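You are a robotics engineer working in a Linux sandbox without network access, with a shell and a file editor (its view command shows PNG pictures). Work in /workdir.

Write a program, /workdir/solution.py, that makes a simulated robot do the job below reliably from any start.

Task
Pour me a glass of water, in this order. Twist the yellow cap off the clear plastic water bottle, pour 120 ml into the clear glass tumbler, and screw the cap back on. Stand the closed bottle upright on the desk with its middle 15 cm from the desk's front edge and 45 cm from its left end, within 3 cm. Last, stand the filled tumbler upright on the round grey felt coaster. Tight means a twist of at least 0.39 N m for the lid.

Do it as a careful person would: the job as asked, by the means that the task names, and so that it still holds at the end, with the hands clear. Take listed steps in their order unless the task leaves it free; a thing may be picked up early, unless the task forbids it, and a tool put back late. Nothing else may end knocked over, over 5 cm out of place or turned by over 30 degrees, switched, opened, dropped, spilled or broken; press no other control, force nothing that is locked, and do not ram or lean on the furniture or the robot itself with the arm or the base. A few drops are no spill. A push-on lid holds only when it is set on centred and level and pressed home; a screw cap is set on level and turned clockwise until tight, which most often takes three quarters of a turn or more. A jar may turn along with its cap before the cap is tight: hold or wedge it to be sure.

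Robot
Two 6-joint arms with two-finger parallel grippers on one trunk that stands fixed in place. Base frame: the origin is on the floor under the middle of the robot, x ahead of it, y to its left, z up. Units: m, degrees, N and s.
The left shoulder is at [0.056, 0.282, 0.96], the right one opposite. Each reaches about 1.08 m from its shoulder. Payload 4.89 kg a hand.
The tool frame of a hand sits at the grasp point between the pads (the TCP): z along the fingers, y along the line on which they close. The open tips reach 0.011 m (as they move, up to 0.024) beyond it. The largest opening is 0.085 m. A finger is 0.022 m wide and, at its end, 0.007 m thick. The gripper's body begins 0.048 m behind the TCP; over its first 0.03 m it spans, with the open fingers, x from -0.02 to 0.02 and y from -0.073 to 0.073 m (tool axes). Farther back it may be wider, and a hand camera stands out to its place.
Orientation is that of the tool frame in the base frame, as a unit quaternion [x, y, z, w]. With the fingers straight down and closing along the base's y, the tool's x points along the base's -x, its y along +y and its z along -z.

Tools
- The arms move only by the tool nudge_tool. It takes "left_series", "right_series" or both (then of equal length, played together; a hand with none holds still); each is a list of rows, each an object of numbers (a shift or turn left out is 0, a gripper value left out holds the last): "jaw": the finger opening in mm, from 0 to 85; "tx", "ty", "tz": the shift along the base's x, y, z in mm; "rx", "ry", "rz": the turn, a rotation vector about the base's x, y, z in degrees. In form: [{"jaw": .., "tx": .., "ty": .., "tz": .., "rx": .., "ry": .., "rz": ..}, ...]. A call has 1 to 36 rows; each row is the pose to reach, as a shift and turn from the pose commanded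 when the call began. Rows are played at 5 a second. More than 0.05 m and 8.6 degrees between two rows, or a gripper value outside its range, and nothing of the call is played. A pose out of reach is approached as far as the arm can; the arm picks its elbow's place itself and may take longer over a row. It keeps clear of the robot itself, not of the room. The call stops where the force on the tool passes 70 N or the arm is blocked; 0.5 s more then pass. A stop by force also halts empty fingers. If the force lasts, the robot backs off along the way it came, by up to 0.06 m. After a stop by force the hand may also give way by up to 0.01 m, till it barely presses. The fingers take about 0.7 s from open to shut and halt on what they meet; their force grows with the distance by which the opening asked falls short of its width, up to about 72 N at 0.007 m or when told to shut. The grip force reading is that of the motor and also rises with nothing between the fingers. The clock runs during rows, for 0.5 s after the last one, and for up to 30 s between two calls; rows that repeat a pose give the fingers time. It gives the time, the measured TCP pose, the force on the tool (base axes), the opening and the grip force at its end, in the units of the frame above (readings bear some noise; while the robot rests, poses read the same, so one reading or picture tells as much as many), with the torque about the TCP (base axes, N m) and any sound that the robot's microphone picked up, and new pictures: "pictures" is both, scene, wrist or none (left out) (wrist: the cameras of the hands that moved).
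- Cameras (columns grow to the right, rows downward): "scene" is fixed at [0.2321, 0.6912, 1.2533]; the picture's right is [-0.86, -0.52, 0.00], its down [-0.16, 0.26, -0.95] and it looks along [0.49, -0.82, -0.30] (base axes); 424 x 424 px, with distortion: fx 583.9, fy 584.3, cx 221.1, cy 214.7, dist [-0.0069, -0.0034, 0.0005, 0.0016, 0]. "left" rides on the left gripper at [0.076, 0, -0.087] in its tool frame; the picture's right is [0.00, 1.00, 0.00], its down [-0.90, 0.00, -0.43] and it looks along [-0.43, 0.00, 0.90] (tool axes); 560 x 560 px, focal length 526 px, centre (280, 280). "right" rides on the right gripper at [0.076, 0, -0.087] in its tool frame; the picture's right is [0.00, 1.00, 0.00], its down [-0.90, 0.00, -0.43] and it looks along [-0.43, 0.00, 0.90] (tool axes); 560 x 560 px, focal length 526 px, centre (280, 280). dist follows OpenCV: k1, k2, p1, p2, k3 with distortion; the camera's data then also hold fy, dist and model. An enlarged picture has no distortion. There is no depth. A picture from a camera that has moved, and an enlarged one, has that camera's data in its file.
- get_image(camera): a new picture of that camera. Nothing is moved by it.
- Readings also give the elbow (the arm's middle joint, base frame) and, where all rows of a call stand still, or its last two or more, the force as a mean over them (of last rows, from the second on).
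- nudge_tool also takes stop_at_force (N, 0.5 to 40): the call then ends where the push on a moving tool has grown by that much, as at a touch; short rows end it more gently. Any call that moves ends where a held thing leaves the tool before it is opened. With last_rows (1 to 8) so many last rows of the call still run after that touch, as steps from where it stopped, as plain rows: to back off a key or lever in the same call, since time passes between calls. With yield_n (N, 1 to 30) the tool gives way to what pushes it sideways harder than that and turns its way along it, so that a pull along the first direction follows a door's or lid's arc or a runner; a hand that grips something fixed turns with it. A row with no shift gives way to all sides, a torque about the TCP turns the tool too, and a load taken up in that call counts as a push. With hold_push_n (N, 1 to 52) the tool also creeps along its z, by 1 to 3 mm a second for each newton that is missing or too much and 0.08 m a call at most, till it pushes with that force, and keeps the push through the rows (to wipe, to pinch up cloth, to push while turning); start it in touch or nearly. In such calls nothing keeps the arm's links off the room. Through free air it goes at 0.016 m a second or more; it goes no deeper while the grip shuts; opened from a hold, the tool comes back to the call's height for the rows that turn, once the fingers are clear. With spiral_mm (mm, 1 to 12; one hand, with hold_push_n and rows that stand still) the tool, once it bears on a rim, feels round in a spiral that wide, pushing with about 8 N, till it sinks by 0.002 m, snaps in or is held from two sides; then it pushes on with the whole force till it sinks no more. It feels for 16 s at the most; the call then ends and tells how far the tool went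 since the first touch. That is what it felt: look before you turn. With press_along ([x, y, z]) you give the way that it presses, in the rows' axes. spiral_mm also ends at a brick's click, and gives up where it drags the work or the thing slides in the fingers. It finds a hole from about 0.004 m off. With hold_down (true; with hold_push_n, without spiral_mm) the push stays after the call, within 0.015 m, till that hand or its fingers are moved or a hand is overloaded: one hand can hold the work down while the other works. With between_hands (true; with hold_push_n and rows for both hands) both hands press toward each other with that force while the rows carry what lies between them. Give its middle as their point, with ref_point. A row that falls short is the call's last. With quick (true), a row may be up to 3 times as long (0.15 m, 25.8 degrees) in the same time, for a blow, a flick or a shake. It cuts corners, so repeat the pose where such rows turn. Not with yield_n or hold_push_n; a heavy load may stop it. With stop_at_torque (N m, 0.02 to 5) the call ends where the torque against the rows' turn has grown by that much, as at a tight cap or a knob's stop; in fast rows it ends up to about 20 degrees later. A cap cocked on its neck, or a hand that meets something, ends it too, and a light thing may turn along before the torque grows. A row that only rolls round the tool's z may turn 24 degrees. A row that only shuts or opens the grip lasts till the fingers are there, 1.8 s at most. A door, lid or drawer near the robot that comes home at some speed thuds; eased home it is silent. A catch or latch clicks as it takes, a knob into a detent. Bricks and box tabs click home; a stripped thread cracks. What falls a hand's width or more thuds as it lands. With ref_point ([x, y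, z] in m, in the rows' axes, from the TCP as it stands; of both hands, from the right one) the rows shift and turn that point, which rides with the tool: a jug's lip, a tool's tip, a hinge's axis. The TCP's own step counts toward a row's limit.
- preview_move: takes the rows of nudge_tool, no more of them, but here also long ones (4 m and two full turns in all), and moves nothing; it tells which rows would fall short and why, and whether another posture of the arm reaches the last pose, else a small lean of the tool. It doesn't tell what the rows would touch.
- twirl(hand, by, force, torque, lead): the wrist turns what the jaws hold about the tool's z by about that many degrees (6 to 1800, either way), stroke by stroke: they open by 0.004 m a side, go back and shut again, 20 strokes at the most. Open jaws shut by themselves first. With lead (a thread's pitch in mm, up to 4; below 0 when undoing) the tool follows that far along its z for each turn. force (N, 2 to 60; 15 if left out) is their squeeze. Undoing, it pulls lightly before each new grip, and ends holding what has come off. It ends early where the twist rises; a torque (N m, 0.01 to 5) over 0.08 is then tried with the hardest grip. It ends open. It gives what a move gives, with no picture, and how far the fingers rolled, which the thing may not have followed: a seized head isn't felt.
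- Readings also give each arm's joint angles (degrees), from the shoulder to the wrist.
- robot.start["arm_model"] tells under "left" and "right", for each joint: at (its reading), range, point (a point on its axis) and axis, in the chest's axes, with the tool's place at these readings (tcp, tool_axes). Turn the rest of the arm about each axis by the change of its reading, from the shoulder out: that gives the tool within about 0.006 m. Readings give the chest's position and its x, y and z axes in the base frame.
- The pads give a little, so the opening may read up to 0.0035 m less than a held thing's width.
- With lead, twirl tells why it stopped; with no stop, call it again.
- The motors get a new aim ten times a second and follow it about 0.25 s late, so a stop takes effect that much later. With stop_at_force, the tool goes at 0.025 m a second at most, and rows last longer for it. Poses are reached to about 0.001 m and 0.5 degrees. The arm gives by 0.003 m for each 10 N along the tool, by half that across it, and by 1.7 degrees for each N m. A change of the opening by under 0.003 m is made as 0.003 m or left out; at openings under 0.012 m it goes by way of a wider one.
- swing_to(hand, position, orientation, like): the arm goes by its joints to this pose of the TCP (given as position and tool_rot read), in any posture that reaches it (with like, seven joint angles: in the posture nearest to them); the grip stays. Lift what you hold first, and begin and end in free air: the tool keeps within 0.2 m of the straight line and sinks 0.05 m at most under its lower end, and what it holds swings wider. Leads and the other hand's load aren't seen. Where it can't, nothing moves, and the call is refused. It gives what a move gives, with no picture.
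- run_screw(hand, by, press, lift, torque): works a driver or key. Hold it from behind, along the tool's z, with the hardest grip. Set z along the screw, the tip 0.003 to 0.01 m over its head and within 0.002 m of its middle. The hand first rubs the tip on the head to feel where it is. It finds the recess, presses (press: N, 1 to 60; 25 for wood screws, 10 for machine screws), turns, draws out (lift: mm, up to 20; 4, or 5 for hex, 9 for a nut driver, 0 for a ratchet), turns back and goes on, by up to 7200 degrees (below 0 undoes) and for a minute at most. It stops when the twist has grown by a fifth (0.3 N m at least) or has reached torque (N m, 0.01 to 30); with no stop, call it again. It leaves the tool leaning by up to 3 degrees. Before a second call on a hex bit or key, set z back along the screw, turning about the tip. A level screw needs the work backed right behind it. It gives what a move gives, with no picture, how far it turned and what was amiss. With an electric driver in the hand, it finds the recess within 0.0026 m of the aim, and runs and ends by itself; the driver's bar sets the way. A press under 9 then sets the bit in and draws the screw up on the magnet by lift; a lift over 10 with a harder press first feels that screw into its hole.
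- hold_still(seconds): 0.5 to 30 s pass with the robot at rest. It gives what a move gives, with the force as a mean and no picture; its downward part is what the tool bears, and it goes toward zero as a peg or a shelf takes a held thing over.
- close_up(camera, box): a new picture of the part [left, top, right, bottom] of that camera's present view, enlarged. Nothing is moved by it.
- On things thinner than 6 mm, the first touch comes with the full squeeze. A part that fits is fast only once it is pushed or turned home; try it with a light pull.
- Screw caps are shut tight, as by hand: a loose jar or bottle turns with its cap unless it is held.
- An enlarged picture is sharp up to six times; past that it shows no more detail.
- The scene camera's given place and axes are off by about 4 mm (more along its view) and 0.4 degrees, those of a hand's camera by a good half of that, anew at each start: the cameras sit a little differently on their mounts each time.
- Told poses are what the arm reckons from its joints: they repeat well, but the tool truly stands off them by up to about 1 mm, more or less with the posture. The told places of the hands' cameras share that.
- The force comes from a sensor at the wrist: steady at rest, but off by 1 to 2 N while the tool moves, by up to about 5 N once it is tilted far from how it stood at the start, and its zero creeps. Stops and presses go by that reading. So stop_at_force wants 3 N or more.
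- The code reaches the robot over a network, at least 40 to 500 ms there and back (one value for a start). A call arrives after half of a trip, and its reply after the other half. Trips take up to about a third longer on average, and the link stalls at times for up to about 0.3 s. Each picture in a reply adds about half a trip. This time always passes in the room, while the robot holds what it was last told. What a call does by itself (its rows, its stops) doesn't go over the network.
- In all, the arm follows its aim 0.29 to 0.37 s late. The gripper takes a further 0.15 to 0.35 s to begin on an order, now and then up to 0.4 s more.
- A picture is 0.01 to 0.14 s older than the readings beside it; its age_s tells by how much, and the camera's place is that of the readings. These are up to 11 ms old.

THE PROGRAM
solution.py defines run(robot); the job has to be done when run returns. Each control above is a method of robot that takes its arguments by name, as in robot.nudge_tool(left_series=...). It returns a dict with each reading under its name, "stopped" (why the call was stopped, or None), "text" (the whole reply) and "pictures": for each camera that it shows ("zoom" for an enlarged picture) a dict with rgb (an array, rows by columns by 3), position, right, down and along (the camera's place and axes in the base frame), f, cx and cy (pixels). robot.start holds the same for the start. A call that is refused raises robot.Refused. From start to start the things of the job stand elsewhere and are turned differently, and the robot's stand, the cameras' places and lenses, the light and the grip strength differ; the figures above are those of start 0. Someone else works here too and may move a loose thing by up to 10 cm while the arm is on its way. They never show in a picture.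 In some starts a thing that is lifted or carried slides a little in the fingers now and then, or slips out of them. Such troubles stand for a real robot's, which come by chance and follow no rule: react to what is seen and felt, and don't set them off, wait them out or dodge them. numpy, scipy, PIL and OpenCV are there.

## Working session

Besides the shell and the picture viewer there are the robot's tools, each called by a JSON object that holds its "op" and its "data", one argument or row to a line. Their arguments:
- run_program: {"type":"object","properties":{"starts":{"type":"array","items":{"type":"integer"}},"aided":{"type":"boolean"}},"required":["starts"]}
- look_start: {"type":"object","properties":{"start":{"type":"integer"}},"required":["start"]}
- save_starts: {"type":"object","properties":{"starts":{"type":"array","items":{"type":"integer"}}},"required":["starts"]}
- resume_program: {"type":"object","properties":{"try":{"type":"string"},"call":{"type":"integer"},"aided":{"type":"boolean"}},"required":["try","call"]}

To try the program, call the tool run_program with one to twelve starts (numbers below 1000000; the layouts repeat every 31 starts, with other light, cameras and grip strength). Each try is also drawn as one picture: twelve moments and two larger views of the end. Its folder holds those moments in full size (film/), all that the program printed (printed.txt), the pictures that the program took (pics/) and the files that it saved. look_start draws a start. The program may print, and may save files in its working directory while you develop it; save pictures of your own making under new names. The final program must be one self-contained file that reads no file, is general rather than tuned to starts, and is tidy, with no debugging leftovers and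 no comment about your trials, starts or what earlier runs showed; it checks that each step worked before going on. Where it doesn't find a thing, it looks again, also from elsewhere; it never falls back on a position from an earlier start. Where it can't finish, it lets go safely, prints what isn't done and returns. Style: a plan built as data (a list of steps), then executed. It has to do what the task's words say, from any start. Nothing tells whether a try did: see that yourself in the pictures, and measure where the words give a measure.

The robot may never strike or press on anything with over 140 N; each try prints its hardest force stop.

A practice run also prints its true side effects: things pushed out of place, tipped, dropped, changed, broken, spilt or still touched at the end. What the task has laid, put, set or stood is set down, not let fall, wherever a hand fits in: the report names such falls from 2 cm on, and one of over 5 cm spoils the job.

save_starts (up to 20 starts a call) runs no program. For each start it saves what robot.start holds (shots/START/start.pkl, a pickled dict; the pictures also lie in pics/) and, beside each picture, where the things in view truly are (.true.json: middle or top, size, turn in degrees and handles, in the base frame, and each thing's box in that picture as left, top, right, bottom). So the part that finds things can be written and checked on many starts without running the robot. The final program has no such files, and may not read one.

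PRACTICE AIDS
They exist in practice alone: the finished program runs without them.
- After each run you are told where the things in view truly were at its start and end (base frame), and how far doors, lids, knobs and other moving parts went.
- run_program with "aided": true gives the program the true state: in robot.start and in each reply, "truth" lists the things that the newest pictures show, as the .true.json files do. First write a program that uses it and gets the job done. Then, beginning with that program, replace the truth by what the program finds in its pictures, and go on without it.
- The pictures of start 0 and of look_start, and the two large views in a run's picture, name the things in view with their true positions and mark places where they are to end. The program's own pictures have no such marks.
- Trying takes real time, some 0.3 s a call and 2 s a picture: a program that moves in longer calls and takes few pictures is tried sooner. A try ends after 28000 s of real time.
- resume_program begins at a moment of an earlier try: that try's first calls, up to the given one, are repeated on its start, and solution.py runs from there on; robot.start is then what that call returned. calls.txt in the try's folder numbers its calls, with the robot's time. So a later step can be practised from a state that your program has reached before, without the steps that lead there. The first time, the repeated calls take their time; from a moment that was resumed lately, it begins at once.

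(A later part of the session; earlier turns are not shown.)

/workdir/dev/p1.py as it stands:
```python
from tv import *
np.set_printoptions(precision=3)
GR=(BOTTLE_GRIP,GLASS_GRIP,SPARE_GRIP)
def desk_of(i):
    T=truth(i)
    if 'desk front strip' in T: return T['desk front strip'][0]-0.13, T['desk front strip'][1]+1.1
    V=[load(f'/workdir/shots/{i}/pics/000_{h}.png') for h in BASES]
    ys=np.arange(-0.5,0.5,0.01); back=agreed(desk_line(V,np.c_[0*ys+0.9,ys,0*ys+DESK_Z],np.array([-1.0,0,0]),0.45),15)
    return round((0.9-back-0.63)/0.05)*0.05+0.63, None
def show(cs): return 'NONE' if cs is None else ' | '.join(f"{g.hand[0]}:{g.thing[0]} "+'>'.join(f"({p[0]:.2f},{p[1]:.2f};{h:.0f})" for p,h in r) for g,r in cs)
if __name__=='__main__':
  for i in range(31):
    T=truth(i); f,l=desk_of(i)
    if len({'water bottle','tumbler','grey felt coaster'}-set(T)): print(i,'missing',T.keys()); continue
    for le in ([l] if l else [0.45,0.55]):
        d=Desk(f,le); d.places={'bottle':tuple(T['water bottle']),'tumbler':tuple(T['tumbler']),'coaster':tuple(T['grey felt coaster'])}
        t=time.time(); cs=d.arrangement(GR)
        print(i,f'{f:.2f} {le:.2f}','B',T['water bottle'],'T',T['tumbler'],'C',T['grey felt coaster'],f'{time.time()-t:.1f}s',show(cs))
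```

```bash
cd /workdir; cat src/c_room.py src/d_arm.py
```

```text
# ---------------------------------------------------------------- finding room

def arm_balls(hand, poses, opening):
    """Balls that cover hand and forearm at each pose (middles, radii), and which poses the arm reaches.

    The left arm works with its wrist turned over, the right one as it starts."""
    poses, side = np.atleast_2d(poses), SIDES[hand]
    axes = axes_of(poses)
    z = axes[:, :, 2]
    wrist = poses[:, :3] - HAND_LENGTH * z - BASES[hand]
    plane = np.radians(arm_plane(hand, (wrist + BASES[hand]).T))
    out, normal = np.c_[np.cos(plane), np.sin(plane), 0 * plane], np.c_[-np.sin(plane), np.cos(plane), 0 * plane]
    link = side * np.cross(normal, z)
    bend = np.linalg.norm(link, axis=1)
    link /= bend[:, None]
    knuckle = wrist - WRIST_LINK * link + side * WRIST_ASIDE * normal
    span = np.linalg.norm(knuckle, axis=1)
    rise = np.arcsin(knuckle[:, 2] / span) + np.arccos(
        np.minimum((UPPER_ARM ** 2 + span ** 2 - FOREARM ** 2) / (2 * UPPER_ARM * span), 1.0))
    elbow = UPPER_ARM * (np.cos(rise)[:, None] * out + np.sin(rise)[:, None] * UP)
    unrolled = (np.cross(link, z) * axes[:, :, 1]).sum(1) > np.cos(np.radians(172))
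    half = opening / 2
    parts = np.array([(0, s * y, depth, r) for s in (1, -1) for y, depth, r in
                      ((half + 0.004, 0.004, 0.013), (half + 0.008, -0.022, 0.016), (half + 0.008, -0.055, 0.023))]
                     + [(0, 0, -0.09, 0.042), (0, 0, -0.135, 0.045), (0, 0, -0.185, 0.047), (0.076, 0, -0.1, 0.033)])
    joints = [wrist, wrist - WRIST_LINK * link] + [knuckle + k * (elbow - knuckle) for k in (0.0, 0.25, 0.5)]
    middles = np.concatenate([poses[:, None, :3] + parts[:, :3] @ axes.transpose(0, 2, 1),
                              BASES[hand] + np.stack(joints, 1)], 1)
    return middles, np.r_[parts[:, 3], [0.06] * 5], (span < REACH) & (span > 0.3) & (bend > 0.35) & unrolled


def arm_plane(hand, wrist):
    """The bearing of the upright plane in which the arm lies with its wrist at this place."""
    x, y = wrist[0] - BASES[hand][0], wrist[1] - BASES[hand][1]
    return np.degrees(np.arctan2(y, x) + SIDES[hand] * np.arcsin(WRIST_ASIDE / np.hypot(x, y)))


def arms_apart(left_poses, right_pose):
    left, left_radii, _ = arm_balls("left", left_poses, BOTTLE_GRIP.width)
    right, right_radii, _ = arm_balls("right", right_pose, CAP_WIDTH)
    return (np.linalg.norm(left[:, :, None] - right[0], axis=-1) - left_radii[:, None] - right_radii).min()


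def grip_pose(grip, place, heading):
    return np.r_[at(place, grip.height), heading, grip.dip, grip.roll]


def way_in(grip, place, heading):
    """The poses by which a hand comes to its grip, the grip's own last."""
    return [np.r_[at(place, height) - back * toward(heading), heading, dip, grip.roll]
            for back, height, dip in grip.approach] + [grip_pose(grip, place, heading)]


def cap_pose(place, height, roll, aside=0.0):
    """The right hand over the bottle; aside shifts it so that the neck comes under its camera."""
    pose = np.r_[at(place, height), arm_plane("right", place), 90.0, roll]
    pose[:3] -= aside * axes_of(pose)[:, 0]
    return pose


def pour_pose(place, heading, tilt):
    """The left hand's pose that tilts the bottle's lip over a tumbler, clear of its rim and of the desk."""
    c, s = np.cos(np.radians(tilt)), np.sin(np.radians(tilt))
    height = 0.025 + max(GLASS_H, BOTTLE_H * c + (BOTTLE_R - LIP_R) * s)
    back = np.interp(tilt, (0, 30, 45, 55), (0.115, 0.06, 0.026, 0.012))
    pose = np.r_[at(place, height) + back * toward(heading + 90), heading, 0.0, tilt]
    pose[:3] -= axes_of(pose) @ [BOTTLE_H - BOTTLE_GRIP.height, LIP_R, 0.0]
    return pose


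def watch_pose(place, heading, roll):
    """The right hand's pose that shows tumbler and bottle neck beside the cap that it holds."""
    sight = axes_of([0, 0, 0, heading, 24, roll])
    axes = sight @ turn([0, 12, 0])
    angles = Rotation.from_matrix(axes).as_euler("ZYZ", degrees=True) - [0, 90, 180]
    return np.r_[at(place, 0.068) - 0.28 * sight[:, 2] - axes @ CAMERA_AT, angles[:2], angles[2] % 360]


def first_found(results):
    return next((result for result in results if result is not None), None)


class Desk:
    """Where the things stand, and the moves that there is room for."""

    def __init__(self, front, left_end):
        self.front, self.left_end = front, left_end
        self.goal = (front + FROM_FRONT, left_end - FROM_LEFT)
        self.area = (front + 0.01, front + 0.48, -0.62, left_end)
        self.places = {}

    def spots(self, near):
        """Places on the desk's clear front strip, off the coaster, nearest first."""
        spots = grid(self.front + np.arange(0.055, 0.2, 0.035), np.arange(-0.3, self.left_end - 0.09, 0.04))
        return sorted((tuple(spot) for spot in spots if self.bare(spot)), key=lambda spot: apart(spot, near))

    def bare(self, place):
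        return (0.045 < place[0] - self.front < CLEAR_DEPTH - 0.05
                and apart(place, self.places["coaster"]) > COASTER_R + GLASS_FOOT_R + 0.015)

    def room(self, hand, poses, opening, *things):
        """The least gap between the arm and the desk or the given (thing, place); negative out of reach."""
        middles, radii, reached = arm_balls(hand, poses, opening)
        x, y, z = middles.transpose(2, 0, 1)
        clutter = np.interp(x - self.front, (CLEAR_DEPTH, CLEAR_DEPTH + 0.03, 0.45, 0.5), (0, 0.025, 0.025, 0.11))
        gaps = np.hypot(np.maximum(self.front - x, 0), np.maximum(z - DESK_Z - clutter, 0)) + 0.005
        for thing, place in things:
            radius, height = SIZES[thing]
            gaps = np.minimum(gaps, np.hypot(np.maximum(np.hypot(x - place[0], y - place[1]) - radius, 0),
                                             np.maximum(z - DESK_Z - height, 0)))
        return float((gaps - radii).min()) if reached.all() else -1.0

    @lru_cache(maxsize=None)
    def heading_at(self, grip, place, other):
        """The heading from which a hand best takes or leaves a thing at this place, or None."""
        ahead = bearing(np.subtract(place, BASES[grip.hand][:2]))
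        best, least = None, 0.008
        for offset in (0, -10, 10, -20, 20, -30, 30, -40, 40):
            room = min(self.room(grip.hand, dense(way_in(grip, place, ahead + offset), 0.03, 15), OPEN, other), 0.025)
            if room > least + 0.002:
                best, least = ahead + offset, room
            if least > 0.022:
                break
        return best

    def passable(self, grip, stops, other):
        """Whether a thing can be carried just over the desk through these (place, heading)."""
        poses = dense([raised(grip_pose(grip, *stop), LIFT) for stop in stops], 0.02, 8)
        gaps = np.linalg.norm(poses[:, :2] - other[1], axis=1) - BOTTLE_R - GLASS_TOP_R
        return gaps.min() > min(0.02, gaps[0] - 0.001) and self.room(grip.hand, poses, grip.width, other) > 0.008

    @lru_cache(maxsize=None)
    def route(self, grip, start, end, other, last_heading=None):
        """The (place, heading) stops by which a hand carries a thing past the other one, or None."""
        first = start, self.heading_at(grip, start, other)
        if first[1] is None or apart(end, other[1]) < 0.095:
            return None
        last = end, self.heading_at(grip, end, other) if last_heading is None else last_heading
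        if last[1] is None:
            return None
        if self.passable(grip, (first, last), other):
            return first, last
        for via in sorted(self.spots(start), key=lambda spot: apart(start, spot) + apart(spot, end))[:40]:
            middle = via, self.heading_at(grip, via, other) if apart(via, other[1]) > 0.095 else None
            if middle[1] is not None and self.passable(grip, (first, middle, last), other):
                return first, middle, last
        return None

    def carries(self, goals, grips):
        """The (grip, route) of each carry that takes the things to these (thing, place) in turn, or None."""
        places, carries = dict(self.places), []
        for thing, end in goals:
            if places[thing] == end:
                continue
            other = next((name, places[name]) for name in SIZES if name != thing)
            routes = ((grip, self.route(grip, places[thing], end, other)) for grip in grips if grip.thing == thing)
            carries.append(next(((grip, route) for grip, route in routes if route), None))
            if carries[-1] is None:
                return None
            places[thing] = end
        return carries

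    def carries_after_clearing(self, goals, grips, movable):
        """As carries, but if need be one of the movable things is first stood somewhere else."""
        firsts = [[]] + [[(thing, spot)] for thing in movable for spot in self.spots(self.places[thing])[::2]
                         if apart(spot, self.goal) > 0.06]
        return first_found(self.carries(first + goals, grips) for first in firsts)

    @lru_cache(maxsize=None)
    def pour_setup(self, place, coaster):
        """The left hand's heading and the right hand's pose for a pour at this place, or None."""
        for heading in (-20, -10, -30, 0):
            tilting = np.array([pour_pose(place, heading, tilt) for tilt in range(0, 113, 8)])
            if (place[0] + 0.25 * toward(heading + 90)[0] > self.front + CLEAR_DEPTH
                    or self.room("left", tilting, BOTTLE_GRIP.width, ("tumbler", place)) < 0.006):
                continue
            for sight in (heading + 70, heading + 55, heading + 85):
                for roll in (270, 90):
                    watch = watch_pose(place, sight, roll)
                    if (apart(at(place) + 0.07 * toward(sight), coaster) > 0.09
                            and self.room("right", [raised(watch, 0.15), watch], CAP_WIDTH) > 0.03
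                            and arms_apart(tilting, watch) > 0.05):
                        return heading, watch
        return None

    def route_to_pour(self, station, place):
        heading = self.pour_setup(place, self.places["coaster"])[0]
        beside = tuple(pour_pose(place, heading, 0.0)[:2])
        return self.route(BOTTLE_GRIP, station, beside, ("tumbler", place), heading)

    @lru_cache(maxsize=None)
    def cap_reachable(self, place):
        poses = [cap_pose(place, TRAVEL, roll, 0.04) for roll in (90, 270)]
        return self.room("right", poses, OPEN) > 0

    def good_for_pour(self, place):
        """Whether the tumbler can be filled here and then be taken past the finished bottle."""
        coaster = self.places["coaster"]
        return bool(self.bare(place) and apart(place, self.goal) > 0.115 and self.pour_setup(place, coaster)
                    and self.route(GLASS_GRIP, place, coaster, ("bottle", self.goal)))

    def good_station(self, station, place):
        """Whether the bottle can be opened and shut here with the tumbler at place."""
        return bool(self.bare(station) and apart(station, self.goal) > 0.055 and apart(station, place) > 0.115
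                    and station[1] > place[1] + 0.05 and self.cap_reachable(station)
                    and self.route_to_pour(station, place)
                    and self.route(BOTTLE_GRIP, station, self.goal, ("tumbler", place)))

    def layouts(self):
        """Good places for the tumbler and the bottle, the present ones first, each in both orders."""
        bottle, tumbler = self.places["bottle"], self.places["tumbler"]
        for place in filter(self.good_for_pour, [tumbler] + self.spots(np.add(self.goal, (0.0, -0.18)))):
            stations = [bottle] + self.spots(at(place) + 0.13 * toward(100))
            for station in islice((spot for spot in stations if self.good_station(spot, place)), 2):
                yield [("tumbler", place), ("bottle", station)]
                yield [("bottle", station), ("tumbler", place)]

    def arrangement(self, grips):
        """The carries after which the bottle can be opened and the tumbler filled, or None."""
        return first_found(chain(
            (self.carries(goals, grips) for goals in islice(self.layouts(), 60)),
            (self.carries_after_clearing(goals, grips, SIZES) for goals in islice(self.layouts(), 12))))


# ---------------------------------------------------------------- the arms

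class Arm:
    """An arm with its hand and its camera."""

    def __init__(self, robot, hand, readings):
        self.robot, self.hand, self.readings = robot, hand, readings
        self.angles = np.array(RESTS[hand][3:], float)
        self.camera_shift = np.zeros(3)

    def __getitem__(self, reading):
        return np.array(self.readings[f"{self.hand}_{reading}"])

    @property
    def pose(self):
        return np.r_[self["position"], self.angles]

    @property
    def axes(self):
        return Rotation.from_quat(self["tool_rot"]).as_matrix()

    def call(self, control, **arguments):
        try:
            reply = getattr(self.robot, control)(**arguments)
        except self.robot.Refused as refusal:
            raise Failed(f"the robot refused a call: {refusal}") from None
        self.readings.update(reply)
        return reply

    def play(self, rows, **options):
        """Play rows; gives why they were stopped, or None."""
        return self.call("nudge_tool", **{f"{self.hand}_series": rows}, **options)["stopped"]

    def follow(self, path, step, swing, settle=True, **options):
        """Go along a path of poses; gives why the arm was stopped, or None."""
        poses = dense([self.pose, *path], step, swing)[1:]
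        if swing > 8:
            poses = np.vstack([self.pose, poses])
        if settle:
            poses = np.vstack([poses, poses[-1]])
        size = min(36, int(165 / swing))
        for part in np.array_split(poses, -(-len(poses) // size)):
            passed = dense([self.pose, *part], 1.0, 1.0)
            rows = np.c_[1000 * (part[:, :3] - self["position"]), turn_between(self.axes, axes_of(part))]
            stopped = self.play([dict(zip(("tx", "ty", "tz", "rx", "ry", "rz"), row)) for row in rows.tolist()], **options)
            if stopped or np.linalg.norm(turn_between(self.axes, axes_of(part[-1]))) > 3:
                self.angles = passed[np.linalg.norm(turn_between(self.axes, axes_of(passed)), axis=1).argmin(), 3:]
                return stopped or "it fell short"
            self.angles = part[-1, 3:]
        return None

    def move(self, *path, step=0.04, swing=7.0, **options):
        """Go along a path through free air."""
        stopped = self.follow(path, step, swing, **options)
        if stopped or np.linalg.norm(self["position"] - path[-1][:3]) > 0.008:
            raise Failed(f"the {self.hand} arm did not get to its aim: {stopped or 'it fell short'}")

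    def feel(self, pose, force, step=0.004):
        """Go to a pose, but stop at a touch; tells whether it was stopped."""
        return bool(self.follow([pose], step, 4.0, settle=False, stop_at_force=force))

    def roll(self, to):
        """Roll the hand in free air."""
        self.move(np.r_[self.pose[:5], to], swing=20.0)

    def swing(self, pose):
        self.call("swing_to", hand=self.hand, position=list(pose[:3]), like=list(POSTURES[self.hand]),
                  orientation=Rotation.from_matrix(axes_of(pose)).as_quat().tolist())
        self.angles = np.array(pose[3:], float)

    def jaw(self, opening):
        self.play([{"jaw": round(1000 * opening, 1)}] * 2)

    def grips(self, width):
        return abs(self["width"] - width) < 0.003

    def force(self):
        self.call("hold_still", seconds=0.5)
        return self["mean force"]

    def look(self):
        return View.of(self.call("get_image", camera=self.hand)["pictures"][self.hand], self.camera_shift)

    def look_closely(self, box):
        """An enlarged view, and the time at which it was taken."""
        reply = self.call("close_up", camera=self.hand, box=box)
        picture = reply["pictures"]["zoom"]
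        return View.of(picture, self.camera_shift), reply["time"] - picture["age_s"]
```

```bash
cd /workdir; cat src/e_job.py; cat dev/trace.py
```

```text
# ---------------------------------------------------------------- the job

class Job:
    """The steps of the job and what is known while they run."""

    def __init__(self, robot):
        readings = dict(robot.start)
        self.arms = {hand: Arm(robot, hand, readings) for hand in BASES}
        self.left, self.right = self.arms["left"], self.arms["right"]
        self.desk = None
        self.held = None
        self.aloft = False
        self.exits = {hand: [] for hand in BASES}
        self.cap_on = True
        self.cap_in_hand = False
        self.poured = 0.0
        self.flow_tilt = 58.0
        self.on_coaster = False

    # -- looking

    def views_from(self, lookouts):
        views = {}
        for hand, poses in lookouts.items():
            self.rest(hand)
            for pose in poses:
                self.arms[hand].move(pose)
                views.setdefault(hand, []).append(self.arms[hand].look())
            self.rest(hand)
        return views

    def find(self, thing, views, reach=None):
        """Look for a thing in these views, within reach of where it was; notes its place if found."""
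        area, places = self.desk.area, self.desk.places
        if reach:
            x, y = places[thing]
            area = (x - reach, x + reach, y - reach, y + reach)
        if thing == "bottle":
            place = find_bottle(views, area, not self.cap_in_hand)
        elif thing == "coaster":
            place = find_coaster(views, area)
        else:
            place = find_glass(views, area, places.get("bottle", (0, 0)), COASTER_H * self.on_coaster)
        note("found", thing, place)
        if place is not None:
            places[thing] = tuple(place)
        return place is not None

    def survey(self):
        for hand, arm in self.arms.items():
            arm.jaw(OPEN)
            arm.swing(RESTS[hand])
        views = []
        for lookouts in LOOKOUTS:
            for hand, own in self.views_from(lookouts).items():
                shift = camera_shift(own)
                views += [view.shifted(shift - self.arms[hand].camera_shift) for view in own]
                self.arms[hand].camera_shift = shift
                note("shift", hand, shift)
            edges = find_desk(views)
            note("desk", edges)
            if edges:
                self.desk = Desk(*edges)
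                if all(self.find(thing, views) for thing in ("bottle", "coaster", "tumbler")):
                    return
        raise Failed("the desk, the bottle, the coaster or the tumbler was not found")

    def search(self, *things):
        """Look over the whole desk again for things that are not where they were."""
        self.let_go()
        views = []
        for lookouts in LOOKOUTS:
            views += chain(*self.views_from(lookouts).values())
            if all(self.find(thing, views) for thing in things):
                return
        raise Failed(f"the {' or the '.join(things)} was not found")

    # -- carrying

    def rest(self, hand):
        """Bring a hand that holds no vessel up and out of the way."""
        arm = self.arms[hand]
        path, self.exits[hand] = self.exits[hand], []
        if path:
            arm.move(*path, step=0.03)
        if np.linalg.norm(arm.pose[:3] - RESTS[hand][:3]) > 0.01:
            arm.move(raised(arm.pose, max(DESK_Z + TRAVEL - arm.pose[2], 0.0)), RESTS[hand])

    def fetch(self, grip, heading):
        """Take hold of a thing, looking at it on the way; False if it is not where it was."""
        if self.held == grip:
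            return True
        self.let_go()
        for hand in BASES:
            if hand != grip.hand or self.exits[hand]:
                self.rest(hand)
        arm, planned = self.arms[grip.hand], self.desk.places[grip.thing]
        for stage in range(len(grip.approach)):
            pose = way_in(grip, self.desk.places[grip.thing], heading)[stage]
            arm.move(pose)
            self.exits[grip.hand].insert(0, pose)
            view = arm.look()
            if not self.find(grip.thing, [view], 0.12):
                self.search(grip.thing)
                return False
            if apart(self.desk.places[grip.thing], planned) > 0.018:
                print(f"The {grip.thing} stands elsewhere; planning anew.")
                return False
        *_, before, pose = way_in(grip, self.desk.places[grip.thing], heading)
        pose = raised(pose, COASTER_H * (self.on_coaster and grip.thing == "tumbler"))
        if np.linalg.norm((arm.pose - before)[:3]) > 0.0015:
            arm.move(before)
        self.exits[grip.hand][0] = before
        if arm.feel(pose, 6.0, 0.005):
            raise Failed(f"the hand met something on its way to the {grip.thing}")
        arm.jaw(grip.width - 0.0055)
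        if not arm.grips(grip.width):
            arm.jaw(OPEN)
            raise Failed(f"the {grip.thing} was not between the fingers")
        self.held, self.exits[grip.hand] = grip, []
        return True

    def check_hold(self):
        """Follow the held thing's place, and notice if it has left the hand."""
        grip, arm = self.held, self.arms[self.held.hand]
        self.desk.places[grip.thing] = tuple(arm.pose[:2])
        if not arm.grips(grip.width):
            self.aloft = False
            self.let_go()
            raise Failed(f"the {grip.thing} slipped out of the hand")

    def convey(self, route):
        """Carry the held thing along a route, just over the desk."""
        grip, arm = self.held, self.arms[self.held.hand]
        stops = [(arm.pose[:2], arm.pose[3]), *route[1:]]
        self.aloft = True
        try:
            arm.move(*[raised(grip_pose(grip, *stop), LIFT) for stop in stops], step=0.018, swing=4.0)
        finally:
            self.check_hold()

    def set_down(self):
        """Lower the held thing until it stands."""
        grip, arm = self.held, self.arms[self.held.hand]
        hanging = arm.force()[2]
        pose = grip_pose(grip, arm.pose[:2], arm.pose[3])
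        for _ in range(3):
            arm.feel(raised(pose, -0.004), 3.0, 0.003)
            if arm.force()[2] - hanging > 1.2:
                break
        note("set down", arm.pose[2] - pose[2], arm["mean force"][2] - hanging)
        self.aloft = False
        self.check_hold()

    def let_go(self):
        """Stand the held vessel on the desk and open the hand; rest takes the hand away."""
        if self.held and self.aloft:
            self.set_down()
        if self.held:
            grip, arm, self.held = self.held, self.arms[self.held.hand], None
            arm.jaw(OPEN)
            self.exits[grip.hand] = way_in(grip, arm.pose[:2], arm.pose[3])[-2::-1]

    def carry_out(self, plan):
        """Do the first carry that plan() gives, again and again, until it gives no more."""
        for _ in range(8):
            carries = plan()
            note("plan", carries)
            if carries is None:
                raise Failed("there is no room to move the things")
            if not carries:
                return
            grip, route = carries[0]
            if self.fetch(grip, route[0][1]):
                self.convey(route)
                self.set_down()
                self.desk.places[grip.thing] = route[-1][0]
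        raise Failed("the things did not stay where they were put")

    def grips(self):
        return (BOTTLE_GRIP, SPARE_GRIP) if self.cap_in_hand else (BOTTLE_GRIP, GLASS_GRIP, SPARE_GRIP)

    def hold_bottle(self):
        """Have the bottle standing in the left hand where it can be opened, and the tumbler beside it."""
        places = self.desk.places
        for _ in range(4):
            self.carry_out(lambda: self.desk.arrangement(self.grips()))
            station = places["bottle"]
            if self.fetch(BOTTLE_GRIP, self.desk.heading_at(BOTTLE_GRIP, station, ("tumbler", places["tumbler"]))):
                if self.aloft:
                    self.set_down()
                places["bottle"] = station
                return
        raise Failed("the bottle could not be taken")

    # -- the cap

    def settle_bottle(self):
        """Ease the grip for a moment so that the bottle stands flat on its foot."""
        self.left.jaw(BOTTLE_GRIP.width + 0.008)
        self.left.jaw(BOTTLE_GRIP.width - 0.0055)
        self.check_hold()

    def find_neck(self, rolls):
        """The place of the neck from two opposite views, in which the camera's errors cancel."""
        station, found = self.left.pose[:2], []
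        self.right.move(raised(self.right.pose, max(DESK_Z + TRAVEL - self.right.pose[2], 0.0)),
                        cap_pose(station, TRAVEL, rolls[0], 0.04))
        area = (station[0] - 0.03, station[0] + 0.03, station[1] - 0.03, station[1] + 0.03)
        for roll in rolls:
            self.right.roll(roll)
            self.right.move(cap_pose(station, 0.285, roll, 0.04))
            found.append(find_bottle([self.right.look()], area, not self.cap_in_hand))
        note("neck", found)
        if any(place is None for place in found) or apart(*found) > 0.01:
            raise Failed("the bottle's neck was not found")
        return np.mean(found, 0)

    def turn_cap(self, to, swing, **options):
        """Roll the hand that holds the cap, following the thread; tells whether it was stopped."""
        pose = self.right.pose
        aim = raised(np.r_[pose[:5], to], -THREAD_PITCH * (to - pose[5]) / 360)
        return bool(self.right.follow([aim], 0.01, swing, settle=False, **options))

    def take_cap(self, neck, height, roll):
        """Come down over the cap with the fingers apart, and grip it."""
        self.right.jaw(CAP_WIDTH + 0.018)
        self.right.move(np.r_[cap_pose(neck, 0, 0)[:2], self.right.pose[2:]])
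        self.right.roll(roll)
        if self.right.feel(cap_pose(neck, height, roll), 6.0, 0.005):
            raise Failed("the fingers met something beside the cap")
        self.right.jaw(CAP_WIDTH - 0.008)
        if not self.right.grips(CAP_WIDTH):
            raise Failed("the cap was not between the fingers")

    def open_bottle(self):
        if self.cap_in_hand:
            return
        self.hold_bottle()
        self.settle_bottle()
        self.right.jaw(OPEN)
        neck = self.find_neck((90, 270))
        self.right.move(cap_pose(neck, 0.26, 270))
        height = CAP_GRIP_H
        for _ in range(4):
            self.take_cap(neck, height, 348)
            self.cap_on = False
            self.turn_cap(318, 5.0)
            self.turn_cap(12, 18.0)
            height = self.right.pose[2] - DESK_Z
            if not self.right.feel(cap_pose(neck, height + 0.014, 12), 6.0, 0.003):
                self.right.move(cap_pose(neck, TRAVEL, 12))
                self.right.look()
                self.cap_in_hand = self.right.grips(CAP_WIDTH)
                if self.cap_in_hand:
                    return
                break
            self.right.move(cap_pose(neck, height, 12))
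        raise Failed("the cap did not come off")

    def close_bottle(self):
        self.hold_bottle()
        self.settle_bottle()
        neck = self.find_neck((270, 90))
        self.right.roll(12)
        self.right.move(cap_pose(neck, CAP_SEAT_H + 0.014, 12))
        self.right.look()
        self.right.feel(cap_pose(neck, CAP_SEAT_H - 0.004, 12), 5.0, 0.002)
        note("touch", self.right.pose[2] - DESK_Z)
        if self.right.pose[2] - DESK_Z > CAP_SEAT_H + 0.002:
            self.right.play([{}] * 5, hold_push_n=8, spiral_mm=5)
        note("seat", self.right.pose[2] - DESK_Z, self.right.pose[:2] - neck)
        neck = self.right.pose[:2]
        self.cap_in_hand = False
        turned = 0.0
        for stroke in range(3):
            if stroke:
                self.take_cap(neck, self.right.pose[2] - DESK_Z, 12)
            self.right.force()
            slack = self.right["moment"][2]
            stopped = self.turn_cap(348, 7.0, stop_at_torque=0.2, hold_push_n=5)
            turned += self.right.pose[5] - 12
            note("turned", turned, self.right["moment"][2] - slack, self.right.pose[2] - DESK_Z)
            while stopped and self.right.pose[5] < 348 and self.right["moment"][2] - slack < 0.55:
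                self.turn_cap(self.right.pose[5] + 3, 3.0)
                note("more", self.right["moment"][2] - slack)
            if self.right["moment"][2] - slack >= 0.55:
                break
        else:
            raise Failed("the cap did not get tight")
        self.right.jaw(OPEN)
        self.right.move(cap_pose(neck, 0.285, self.right.pose[5]))
        self.right.look()
        self.cap_on = True
        self.rest("right")

    # -- pouring

    def watch_tumbler(self):
        """Bring the right camera to the tumbler; gives the left hand's heading and the part to enlarge."""
        places = self.desk.places
        for _ in range(3):
            self.hold_bottle()
            planned = places["tumbler"]
            heading, watch = self.desk.pour_setup(planned, places["coaster"])
            self.right.move(raised(watch, DESK_Z + TRAVEL - watch[2]))
            self.right.move(watch)
            view = self.right.look()
            if not self.find("tumbler", [view], 0.12):
                self.search("tumbler")
            elif apart(places["tumbler"], planned) < 0.015:
                seen, places["tumbler"] = places["tumbler"], planned
                return seen, heading, view
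            self.rest("right")
        raise Failed("the tumbler did not stay in its place")

    def trickle(self, tip, box, gauge):
        """Tilt on by the water's rise until the rest that is under way makes up the measure."""
        tilt, times, volumes = self.flow_tilt, [], []
        while tilt < 112:
            tip(tilt, 3.0)
            view, time = self.right.look_closely(box)
            if not gauge.in_place(view):
                raise Failed("the tumbler is no longer in its place")
            self.poured = max(self.poured, gauge.read(view, self.poured) or 0.0)
            times, volumes = times[-2:] + [time], volumes[-2:] + [self.poured]
            flow, period = (np.polyfit(times, volumes, 1)[0], np.diff(times).mean()) if times[1:] else (0.0, 1.0)
            missing = POUR_ML - self.poured - flow * (0.35 + 0.6 * period)
            note("pour", tilt, self.poured, flow, period)
            if missing < flow * period / 2:
                self.flow_tilt = tilt - 2
                return
            if self.poured < 2:
                tilt += 2.5 if tilt < 74 else 1.5
            else:
                wanted = np.clip(missing / 5, 1.8, 6.0)
                tilt += np.clip(0.25 * (wanted - flow) + wanted / 20, -1.5, 1.3) * min(period, 1.6)
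        raise Failed("no more water comes out of the bottle")

    def pour(self):
        place, heading, view = self.watch_tumbler()
        station = self.desk.places["bottle"]
        route = self.desk.route_to_pour(station, self.desk.places["tumbler"])
        box = view.box(at(place, 0.075), 0.088)
        foot = glass_foot(self.right.look_closely(box)[0], place)
        note("foot", foot)

        def tip(tilt, swing):
            tilts = np.linspace(self.left.pose[5], tilt, int(abs(tilt - self.left.pose[5]) / (swing - 0.1)) + 2)
            self.left.move(*[pour_pose(place, heading, value) for value in tilts[1:]], swing=swing, settle=False)

        self.convey(route)
        self.left.move(pour_pose(place, heading, 0.0))
        try:
            tip(48.0, 4.0)
            gauge = Gauge(self.right.look_closely(box)[0], foot, self.poured == 0)
            for _ in range(4):
                self.trickle(tip, box, gauge)
                tip(self.flow_tilt - 20, 7.0)
                self.left.force()
                self.poured = gauge.read(self.right.look_closely(box)[0], self.poured) or self.poured
                if self.poured > POUR_ML - 4:
                    break
        finally:
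            tip(0.0, 4.0)
            self.check_hold()
        print(f"The tumbler holds {self.poured:.0f} ml.")
        self.convey(route[::-1])
        self.set_down()
        self.desk.places["bottle"] = station

    # -- serving

    def put_bottle(self):
        for _ in range(3):
            self.carry_out(lambda: self.desk.carries_after_clearing([("bottle", self.desk.goal)], self.grips(), ["tumbler"]))
            self.let_go()
            exits, self.exits["left"] = self.exits["left"][:2], self.exits["left"][2:]
            self.left.move(*exits, step=0.03)
            if not self.find("bottle", [self.left.look()], 0.12):
                self.search("bottle")
            self.rest("left")
            if apart(self.desk.places["bottle"], self.desk.goal) < 0.012:
                return
        raise Failed("the bottle does not stand at its place")

    def serve(self):
        places = self.desk.places
        self.right.move(np.r_[at(places["coaster"], TRAVEL) - 0.12 * toward(10), 10, 80, 180])
        if not self.find("coaster", [self.right.look()], 0.12):
            self.search("coaster")
        self.carry_out(lambda: self.desk.carries_after_clearing([("tumbler", places["coaster"])], self.grips(), ["tumbler"]))
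        self.on_coaster = True
        self.let_go()
        exits, self.exits["right"] = self.exits["right"][:2], self.exits["right"][2:]
        self.right.move(*exits, step=0.03)
        view = self.right.look()
        self.find("tumbler", [view], 0.12)
        self.find("coaster", [view], 0.12)
        self.rest("right")

    def make_safe(self):
        """After a mishap, take the empty hands out of the way."""
        for hand in BASES:
            if not (self.held and self.held.hand == hand):
                if not (hand == "right" and self.cap_in_hand):
                    self.arms[hand].jaw(OPEN)
                self.rest(hand)


Step = namedtuple("Step", "name action")
PLAN = [
    Step("find the things", Job.survey),
    Step("twist the cap off", Job.open_bottle),
    Step("pour the water", Job.pour),
    Step("screw the cap back on", Job.close_bottle),
    Step("stand the bottle at its place", Job.put_bottle),
    Step("stand the tumbler on the coaster", Job.serve),
]


def run(robot):
    job = Job(robot)
    for index, step in enumerate(PLAN):
        for _ in range(2):
            try:
                step.action(job)
                break
            except Failed as failure:
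                print(f"Could not {step.name}: {failure}.")
                job.make_safe()
        else:
            job.let_go()
            job.make_safe()
            print("Not done: " + "; ".join(step.name for step in PLAN[index:]) + ".")
            return
    print("Done.")


# ---- development tracing
import time as _time
_T = open("trace.txt", "w", buffering=1)
np.set_printoptions(precision=4, suppress=True, linewidth=250, legacy="1.25")
def _f(v):
    if isinstance(v, Grip): return v.hand[0] + ":" + v.thing
    if isinstance(v, (float, np.floating)): return f"{v:.4f}"
    if isinstance(v, (list, tuple, np.ndarray)) and np.ndim(np.array(v, object)) > 0: return "(" + " ".join(_f(x) for x in v) + ")"
    return str(v)
def note(*a):
    try: _T.write("   # " + " ".join(_f(x) for x in a) + "\n")
    except Exception: _T.write("   # " + str(a) + "\n")
class _Proxy:
    def __init__(s, r): s.r = r; s.start = r.start; s.Refused = r.Refused; s.n = 0; s.truth = {}; s.t0 = _time.time()
    def __getattr__(s, name):
        def f(**kw):
            try: r = getattr(s.r, name)(**kw)
            except s.Refused as e:
                _T.write(f"REFUSED {name} {e}\n"); raise
            s.n += 1
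            hs = [h for h in BASES if h + "_series" in kw or kw.get("hand") == h]
            o = {k: v for k, v in kw.items() if not k.endswith("_series") and k not in ("like", "orientation", "position", "hand")}
            line = f"{s.n} t={r.get('time')} [{_time.time()-s.t0:.0f}] {name[:5]} {o or ''}"
            for h in hs:
                rows = kw.get(h + "_series", [{}])
                line += f" {h[0]} n={len(rows)} {rows[-1].get('jaw','')} p={r[h+'_position']} j6={r[h+'_joint angles'][-1]} w={r[h+'_width']} F={r[h+'_contact_force']} M={r[h+'_moment']}"
            if name == "hold_still": line += f" L{r.get('left_mean force')} R{r.get('right_mean force')}"
            if r.get("stopped"): line += " STOP " + r["stopped"][:130]
            extra = [l for l in r["text"].split("\n") if any(w in l for w in ("sound", "heard", "thud", "click", "crack"))]
            _T.write(line + (" X " + str(extra) if extra else "") + "\n")
            for t in r.get("truth") or []:
                if t["name"] in ("water bottle", "lid", "tumbler", "grey felt coaster") and (r.get("pictures")):
                    v = f"{t.get('centre')} tilt {t.get('tilt')} yaw {t.get('yaw')} z {t.get('foot_top_z')}"
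                    if s.truth.get(t["name"]) != v: s.truth[t["name"]] = v; _T.write(f"      T {t['name']} {v}\n")
            return r
        return f
_run = run
_print = print
def print(*a):
    _print(*a); _T.write("PRINT " + " ".join(map(str, a)) + "\n")
def run(robot):
    _run(_Proxy(robot))
```

```bash
cd /workdir; ls runs/010_start0 runs/010_start0/pics | head -60; cat runs/010_start0/trace.txt | cut -c1-260 | tail -70
```

```text
runs/010_start0:
calls.txt
film
film.png
pics
printed.txt
solution.py
trace.txt

runs/010_start0/pics:
000_left.json
000_left.png
000_right.json
000_right.png
000_scene.json
000_scene.png
007_left.json
007_left.png
010_left.json
010_left.png
013_right.json
013_right.png
016_right.json
016_right.png
020_left.json
020_left.png
022_left.json
022_left.png
024_left.json
024_left.png
046_right.json
046_right.png
051_right.json
051_right.png
066_right.json
066_right.png
073_right.json
073_right.png
074_zoom.json
074_zoom.png
14 t=20.7 [34] nudge  r n=7  p=[0.4999, -0.33, 1.1502] j6=-5.7 w=0.0852 F=[0.4, 0.4, -0.4] M=[-0.07, 0.06, -0.01]
   # shift left (0.0033 -0.0018 0.0014)
   # shift right (0.0002 0.0002 -0.0014)
   # desk (0.6740 0.5500)
   # found bottle (0.7177 0.2093)
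   # found coaster (0.8790 -0.1810)
   # glass (0.8355 -0.0440) 0.4133
   # found tumbler (0.8355 -0.0440)
   # plan ((l:bottle (((0.7177 0.2093) -17.7660) ((0.7290 0.0600) -28.2854))))
15 t=24.8 [41] nudge  l n=5  p=[0.5557, 0.2613, 1.0602] j6=-7.9 w=0.0852 F=[1.9, -2.3, -3.8] M=[-0.08, -0.48, 0.12]
16 t=None [43] get_i {'camera': 'left'}
   # found bottle (0.7180 0.2087)
17 t=26.9 [46] nudge  l n=6  p=[0.6417, 0.2333, 0.9004] j6=0.1 w=0.0852 F=[1.8, -2.4, -4.0] M=[-0.12, -0.61, 0.15]
18 t=None [47] get_i {'camera': 'left'}
   # found bottle (0.7179 0.2094)
19 t=28.3 [49] nudge  l n=3  p=[0.7184, 0.209, 0.8997] j6=-0.2 w=0.0852 F=[2.2, -1.8, -4.4] M=[-0.18, -0.65, 0.07]
20 t=None [51] get_i {'camera': 'left'}
   # found bottle (0.7176 0.2095)
21 t=31.6 [54] nudge {'stop_at_force': 6.0} l n=12  p=[0.7176, 0.21, 0.8401] j6=0.1 w=0.0852 F=[2.7, -2.3, -4.0] M=[-0.15, -0.58, 0.12]
22 t=33.9 [59] nudge  l n=2 57.7 p=[0.7175, 0.2098, 0.8401] j6=-0.1 w=0.0632 F=[2.0, -2.9, -4.5] M=[-0.12, -0.67, 0.14]
23 t=36.9 [66] nudge  l n=12  p=[0.7288, 0.0598, 0.8598] j6=0.2 w=0.0632 F=[2.0, -2.3, -9.7] M=[-0.26, -0.62, 0.08]
24 t=38.0 [69] hold_ {'seconds': 0.5} L[1.92, -2.19, -9.47] R[0.23, 0.27, -0.37]
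25 t=40.4 [74] nudge {'stop_at_force': 3.0} l n=8  p=[0.7293, 0.0597, 0.8401] j6=0.2 w=0.0632 F=[2.9, -2.8, -8.6] M=[-0.27, -0.69, 0.06] STOP stopped in row 8 (left hand): the force on the tool changed by as much as was asked; the commanded pose now lies on th
26 t=41.5 [76] hold_ {'seconds': 0.5} L[2.51, -2.56, -9.49] R[0.19, 0.21, -0.44]
27 t=42.6 [78] nudge {'stop_at_force': 3.0} l n=2  p=[0.7293, 0.0597, 0.8401] j6=0.2 w=0.0632 F=[3.0, -3.0, -8.5] M=[-0.26, -0.67, 0.08] STOP stopped in row 2 (left hand): the force on the tool changed by as much as was asked; the commanded pose now lies on th
28 t=43.6 [81] hold_ {'seconds': 0.5} L[2.65, -2.71, -9.4] R[0.19, 0.23, -0.44]
29 t=44.7 [84] nudge {'stop_at_force': 3.0} l n=2  p=[0.7291, 0.06, 0.8401] j6=-0.3 w=0.0632 F=[2.7, -2.7, -7.9] M=[-0.26, -0.59, 0.1] STOP stopped in row 2 (left hand): the force on the tool changed by as much as was asked; the commanded pose now lies on the 
30 t=45.8 [86] hold_ {'seconds': 0.5} L[2.42, -2.65, -9.17] R[0.15, 0.24, -0.36]
   # set down 0.0001 0.3000
   # plan ()
31 t=47.5 [89] nudge  l n=2 71.2 p=[0.7291, 0.0599, 0.8401] j6=-0.3 w=0.0716 F=[2.5, -2.6, -4.1] M=[-0.22, -0.58, 0.06]
32 t=49.8 [92] nudge  l n=2 57.7 p=[0.7292, 0.0601, 0.8402] j6=-0.2 w=0.0632 F=[2.1, -2.6, -4.5] M=[-0.26, -0.6, 0.16]
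33 t=50.9 [95] nudge  r n=2 85.0 p=[0.5001, -0.3298, 1.15] j6=-5.7 w=0.0852 F=[0.1, 0.2, -0.3] M=[-0.04, 0.0, 0.01]
34 t=55.4 [104] nudge  r n=19  p=[0.7115, 0.0965, 1.0598] j6=-87.2 w=0.0852 F=[0.2, 0.2, 0.0] M=[-0.05, 0.0, -0.01]
35 t=56.7 [107] nudge  r n=3  p=[0.7115, 0.0963, 1.0599] j6=-87.2 w=0.0852 F=[-0.3, 0.5, -0.3] M=[-0.08, -0.03, 0.0]
36 t=57.8 [110] nudge  r n=2  p=[0.7114, 0.0962, 1.0348] j6=-87.2 w=0.0852 F=[-0.1, 0.2, -0.3] M=[-0.03, -0.02, 0.0]
37 t=None [112] get_i {'camera': 'right'}
      T water bottle [0.728, 0.061, 0.856] tilt 0 yaw -115.0 z [0.75, 0.963]
      T lid [0.728, 0.06, 0.96] tilt 0 yaw -115.0 z [0.953, 0.966]
38 t=59.8 [116] nudge  r n=6  p=[0.7116, 0.0956, 1.0356] j6=13.1 w=0.0852 F=[-0.3, 0.5, -0.2] M=[-0.09, -0.03, 0.0]
39 t=61.5 [119] nudge  r n=5  p=[0.7111, 0.0965, 1.0341] j6=92.6 w=0.0852 F=[-0.1, -0.1, -0.7] M=[-0.01, -0.04, -0.01]
40 t=63.0 [123] nudge  r n=4  p=[0.7474, 0.0239, 1.0356] j6=87.3 w=0.0852 F=[-0.6, 0.6, -0.2] M=[-0.09, -0.08, -0.03]
41 t=None [125] get_i {'camera': 'right'}
      T water bottle [0.728, 0.06, 0.856] tilt 0 yaw -115.0 z [0.75, 0.963]
      T lid [0.728, 0.06, 0.96] tilt 0 yaw -115.0 z [0.953, 0.967]
   # neck ((0.7287 0.0586) (0.7278 0.0622))
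42 t=64.5 [128] nudge  r n=3  p=[0.7276, 0.0604, 1.0092] j6=89.8 w=0.0852 F=[0.1, 0.0, -0.1] M=[-0.02, -0.02, 0.0]
43 t=66.0 [131] nudge  r n=2 49.2 p=[0.7276, 0.0604, 1.0092] j6=89.8 w=0.0492 F=[0.2, 0.1, -0.4] M=[-0.03, 0.01, 0.0]
44 t=67.1 [133] nudge  r n=2  p=[0.7287, 0.061, 1.0095] j6=90.3 w=0.0492 F=[0.2, -0.4, -0.7] M=[0.06, 0.01, 0.0]
45 t=69.0 [138] nudge  r n=6  p=[0.7289, 0.0611, 1.0099] j6=167.8 w=0.0492 F=[-0.3, 0.2, -0.3] M=[-0.04, -0.05, -0.01]
46 t=71.1 [142] nudge {'stop_at_force': 6.0} r n=7  p=[0.7285, 0.0602, 0.9772] j6=168.1 w=0.0492 F=[0.2, 0.4, 0.0] M=[-0.09, 0.03, 0.0]
47 t=73.6 [147] nudge  r n=2 23.2 p=[0.7285, 0.0602, 0.9773] j6=168.0 w=0.0308 F=[0.2, 0.4, 0.1] M=[-0.08, 0.0, 0.04]
48 t=75.5 [153] nudge  r n=6  p=[0.7286, 0.06, 0.9776] j6=137.7 w=0.0308 F=[0.4, 0.9, -0.4] M=[-0.02, 0.09, -0.04]
49 t=78.0 [160] nudge  r n=9  p=[0.7279, 0.0599, 0.9793] j6=-5.9 w=0.0308 F=[0.0, 0.3, 2.5] M=[-0.06, 0.02, -0.03]
50 t=80.4 [168] nudge  r n=9  p=[0.7288, 0.06, 0.9804] j6=-168.4 w=0.0308 F=[0.4, 0.3, 2.2] M=[0.01, 0.0, -0.01]
51 t=82.1 [174] nudge {'stop_at_force': 6.0} r n=5  p=[0.7283, 0.0606, 0.9931] j6=-167.8 w=0.0308 F=[-0.2, 0.3, -1.1] M=[-0.07, -0.04, -0.01]
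52 t=83.4 [177] nudge  r n=3  p=[0.7277, 0.06, 1.0598] j6=-167.7 w=0.0308 F=[0.0, 0.3, -0.2] M=[-0.04, 0.0, 0.0]
53 t=None [178] get_i {'camera': 'right'}
      T lid [0.728, 0.06, 1.043] tilt 1 yaw -139.0 z [1.036, 1.049]
   # plan ()
54 t=87.9 [189] nudge  r n=18  p=[0.7443, -0.0301, 1.0605] j6=-98.5 w=0.0308 F=[0.1, 1.2, -0.7] M=[-0.12, -0.06, -0.07]
55 t=92.2 [203] nudge  r n=18  p=[0.7585, -0.1201, 1.0598] j6=-27.5 w=0.0308 F=[0.4, 1.0, -1.2] M=[0.01, -0.12, -0.08]
56 t=96.5 [213] nudge  r n=18  p=[0.7731, -0.2052, 1.0599] j6=40.5 w=0.0308 F=[0.7, 1.8, -1.2] M=[0.06, -0.13, -0.1]
57 t=98.3 [220] nudge  r n=6  p=[0.7731, -0.2047, 0.8909] j6=41.2 w=0.0308 F=[0.2, 1.0, -1.0] M=[0.08, -0.17, -0.1]
58 t=None [221] get_i {'camera': 'right'}
      T lid [0.781, -0.19, 0.884] tilt 66 yaw -18.0 z [0.863, 0.906]
   # glass (0.8380 -0.0425) 0.4210
   # found tumbler (0.8380 -0.0425)
59 t=None [223] close {'camera': 'right', 'box': [129, 0, 459, 330]}
      T lid [0.781, -0.19, 0.884] tilt 66 yaw -18.0 z [0.863, 0.905]
```

```bash
cd /workdir; for s in 0 1 24 13; do ls runs/010_start$s/pics/*.png | tail -2; done; cat dev/mont.py; cat dev/mock.py
```

```text
runs/010_start0/pics/073_right.png
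runs/010_start0/pics/074_zoom.png
runs/010_start1/pics/099_right.png
runs/010_start1/pics/100_zoom.png
runs/010_start24/pics/115_right.png
runs/010_start24/pics/116_zoom.png
runs/010_start13/pics/087_right.png
runs/010_start13/pics/088_zoom.png
import sys
from PIL import Image, ImageDraw
out=sys.argv[1]; cols=int(sys.argv[2]); sz=int(sys.argv[3]); fs=sys.argv[4:]
W=Image.new('RGB',(cols*sz,((len(fs)+cols-1)//cols)*sz))
for i,f in enumerate(fs):
    im=Image.open(f).convert('RGB'); k=sz/max(im.size); im=im.resize((int(im.size[0]*k),int(im.size[1]*k)),Image.LANCZOS)
    ImageDraw.Draw(im).text((3,3),'/'.join(f.split('/')[-3:]).replace('pics/',''),fill=(0,255,255))
    W.paste(im,((i%cols)*sz,(i//cols)*sz))
W.save(out)
import sys,os,json,numpy as np
os.makedirs('/tmp/mock',exist_ok=True)
import p1
from scipy.spatial.transform import Rotation as Rot
def go(i,le=None,fault=None):
    os.chdir('/tmp/mock'); G={}; exec(open('/workdir/solution.py').read(),G)
    T=p1.truth(i); f,l=p1.desk_of(i); l=l or le or 0.5
    W={'bottle':np.array(T['water bottle']),'tumbler':np.array(T['tumbler']),'coaster':np.array(T['grey felt coaster'])}
    class Refused(Exception): pass
    class R:
        def __init__(s):
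            s.Refused=Refused; s.t=0; s.p={'left':np.array([.49,.27,1.19]),'right':np.array([.51,-.22,1.19])}; s.R={h:np.diag([-1.,1,-1]) for h in s.p}
            s.w={h:0.085 for h in s.p}; s.held={h:None for h in s.p}; s.turn=330; s.vol=0; s.flow=0; s.M=0; s.F={h:0 for h in s.p}; s.start=s.reply()
        def reply(s,stop=None,**k):
            r={'time':round(s.t,1),'stopped':stop,'text':'','pictures':{}}
            for h in s.p: r.update({h+'_position':s.p[h].round(4).tolist(),h+'_tool_rot':Rot.from_matrix(s.R[h]).as_quat().round(3).tolist(),h+'_width':s.w[h],h+'_contact_force':[0,0,s.F[h]],h+'_mean force':[0,0,s.F[h]],h+'_moment':[0,0,s.M],h+'_joint angles':[0]*7})
            r.update(k); return r
        def tick(s,dt):
            s.t+=dt
            if s.held['left']=='bottle':
                tilt=np.degrees(np.arccos(np.clip(s.R['left'][2,0],-1,1))); s.vol+=max(0,(tilt-73)*15-s.vol)/8*dt
        def nudge_tool(s,left_series=None,right_series=None,**k):
            h='left' if left_series else 'right'; rows=left_series or right_series; assert 1<=len(rows)<=36
            json.dumps([rows,k]); p0,R0=s.p[h].copy(),s.R[h].copy(); stop=None; s.tick(0.2)
            for row in rows:
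                p=p0+np.array([row.get(a,0) for a in('tx','ty','tz')])/1000; Rn=Rot.from_rotvec([row.get(a,0) for a in('rx','ry','rz')],degrees=True).as_matrix()@R0
                d=Rot.from_matrix(s.R[h].T@Rn).as_rotvec(degrees=True)
                assert np.linalg.norm(p-s.p[h])<=0.05 and (np.linalg.norm(d)<=8.6 or (np.linalg.norm(d[:2])<0.5 and abs(d[2])<=24)),(p-s.p[h],d)
                s.F[h]=-5 if s.held[h] in W and p[2]>(0.8405 if s.held[h]=='bottle' else 0.8165 if h=='right' else 0.8125) else 0
                if s.held[h]=='cap' and np.linalg.norm(p[:2]-W['bottle'])<0.01:
                    if p[2]<0.984: s.turn+=d[2]; s.turn=max(s.turn,0); s.M=max(0,s.turn-310)*0.03
                    if 'stop_at_torque' in k and s.M>k['stop_at_torque']: stop='torque'
                    if s.turn>0 and p[2]>0.985: stop='as much as was asked'; break
                    if 'stop_at_force' in k and p[2]<0.981 and p[2]<s.p[h][2]: p[2]=0.981; stop='as much as was asked'
                s.p[h],s.R[h]=p,Rn; s.tick(0.2)
                if s.held[h] in W and s.R[h][2,0]*(1 if h=='left' else -1)>0.7: W[s.held[h]]=p[:2].copy()
                if 'jaw' in row:
                    s.held[h]=None; s.w[h]=row['jaw']/1000
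                    for n,w,q,lo,hi in (('cap',0.0312,W['bottle'],0.95,1.0),('bottle',0.0632,W['bottle'],0.8,0.9),('tumbler',0.0772,W['tumbler'],0.8,0.85)):
                        if s.w[h]<w and np.linalg.norm(p[:2]-q)<0.015 and lo<p[2]<hi: s.held[h]=n; s.w[h]=w; break
                if fault: stop=fault(s,h,W) or stop
                if stop: break
            s.tick(0.5); return s.reply(stop)
        def swing_to(s,hand,position,orientation,like):
            json.dumps([position,orientation,like]); s.p[hand]=np.array(position); s.R[hand]=Rot.from_quat(orientation).as_matrix(); s.tick(3); return s.reply()
        def hold_still(s,seconds): s.tick(seconds+0.5); return s.reply()
        def pic(s,h):
            A=s.R[h]@G['CAMERA_AXES']; s.tick(0.3)
            return dict(rgb=np.zeros((560,560,3),np.uint8),position=s.p[h]+s.R[h]@G['CAMERA_AT'],right=A[:,0],down=A[:,1],along=A[:,2],f=526,cx=280,cy=280,age_s=0.05)
        def get_image(s,camera): return s.reply(pictures={camera:s.pic(camera)})
        def close_up(s,camera,box): json.dumps(box); return s.reply(pictures={'zoom':s.pic(camera)})
    r=R()
    def seen(n,h):
        def f(views,area,*a):
            ok=[v for v in views if np.abs(v.project(G['at'](W[n],h))-280).max()<270]
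            return W[n]+np.random.randn(2)*0.001 if ok and area[0]<W[n][0]<area[1] and area[2]<W[n][1]<area[3] else None
        return f
    G.update(camera_shift=lambda v:np.zeros(3),find_desk=lambda v:(f,l),find_bottle=seen('bottle',0.21),find_glass=seen('tumbler',0.05),find_coaster=seen('coaster',0),glass_foot=lambda v,p:G['at'](p))
    G['Gauge'].read=lambda s,v,l: r.vol if r.vol>5 else None; G['Gauge'].in_place=lambda s,v:True
    G['run'](r); print(i,'t',round(r.t),'vol',round(r.vol),'turn',r.turn,np.round(W['bottle']-(f+.15,l-.45),3),np.round(W['tumbler']-W['coaster'],3),r.held)
if __name__=='__main__':
    for i in map(int,sys.argv[1:]): go(i)
```

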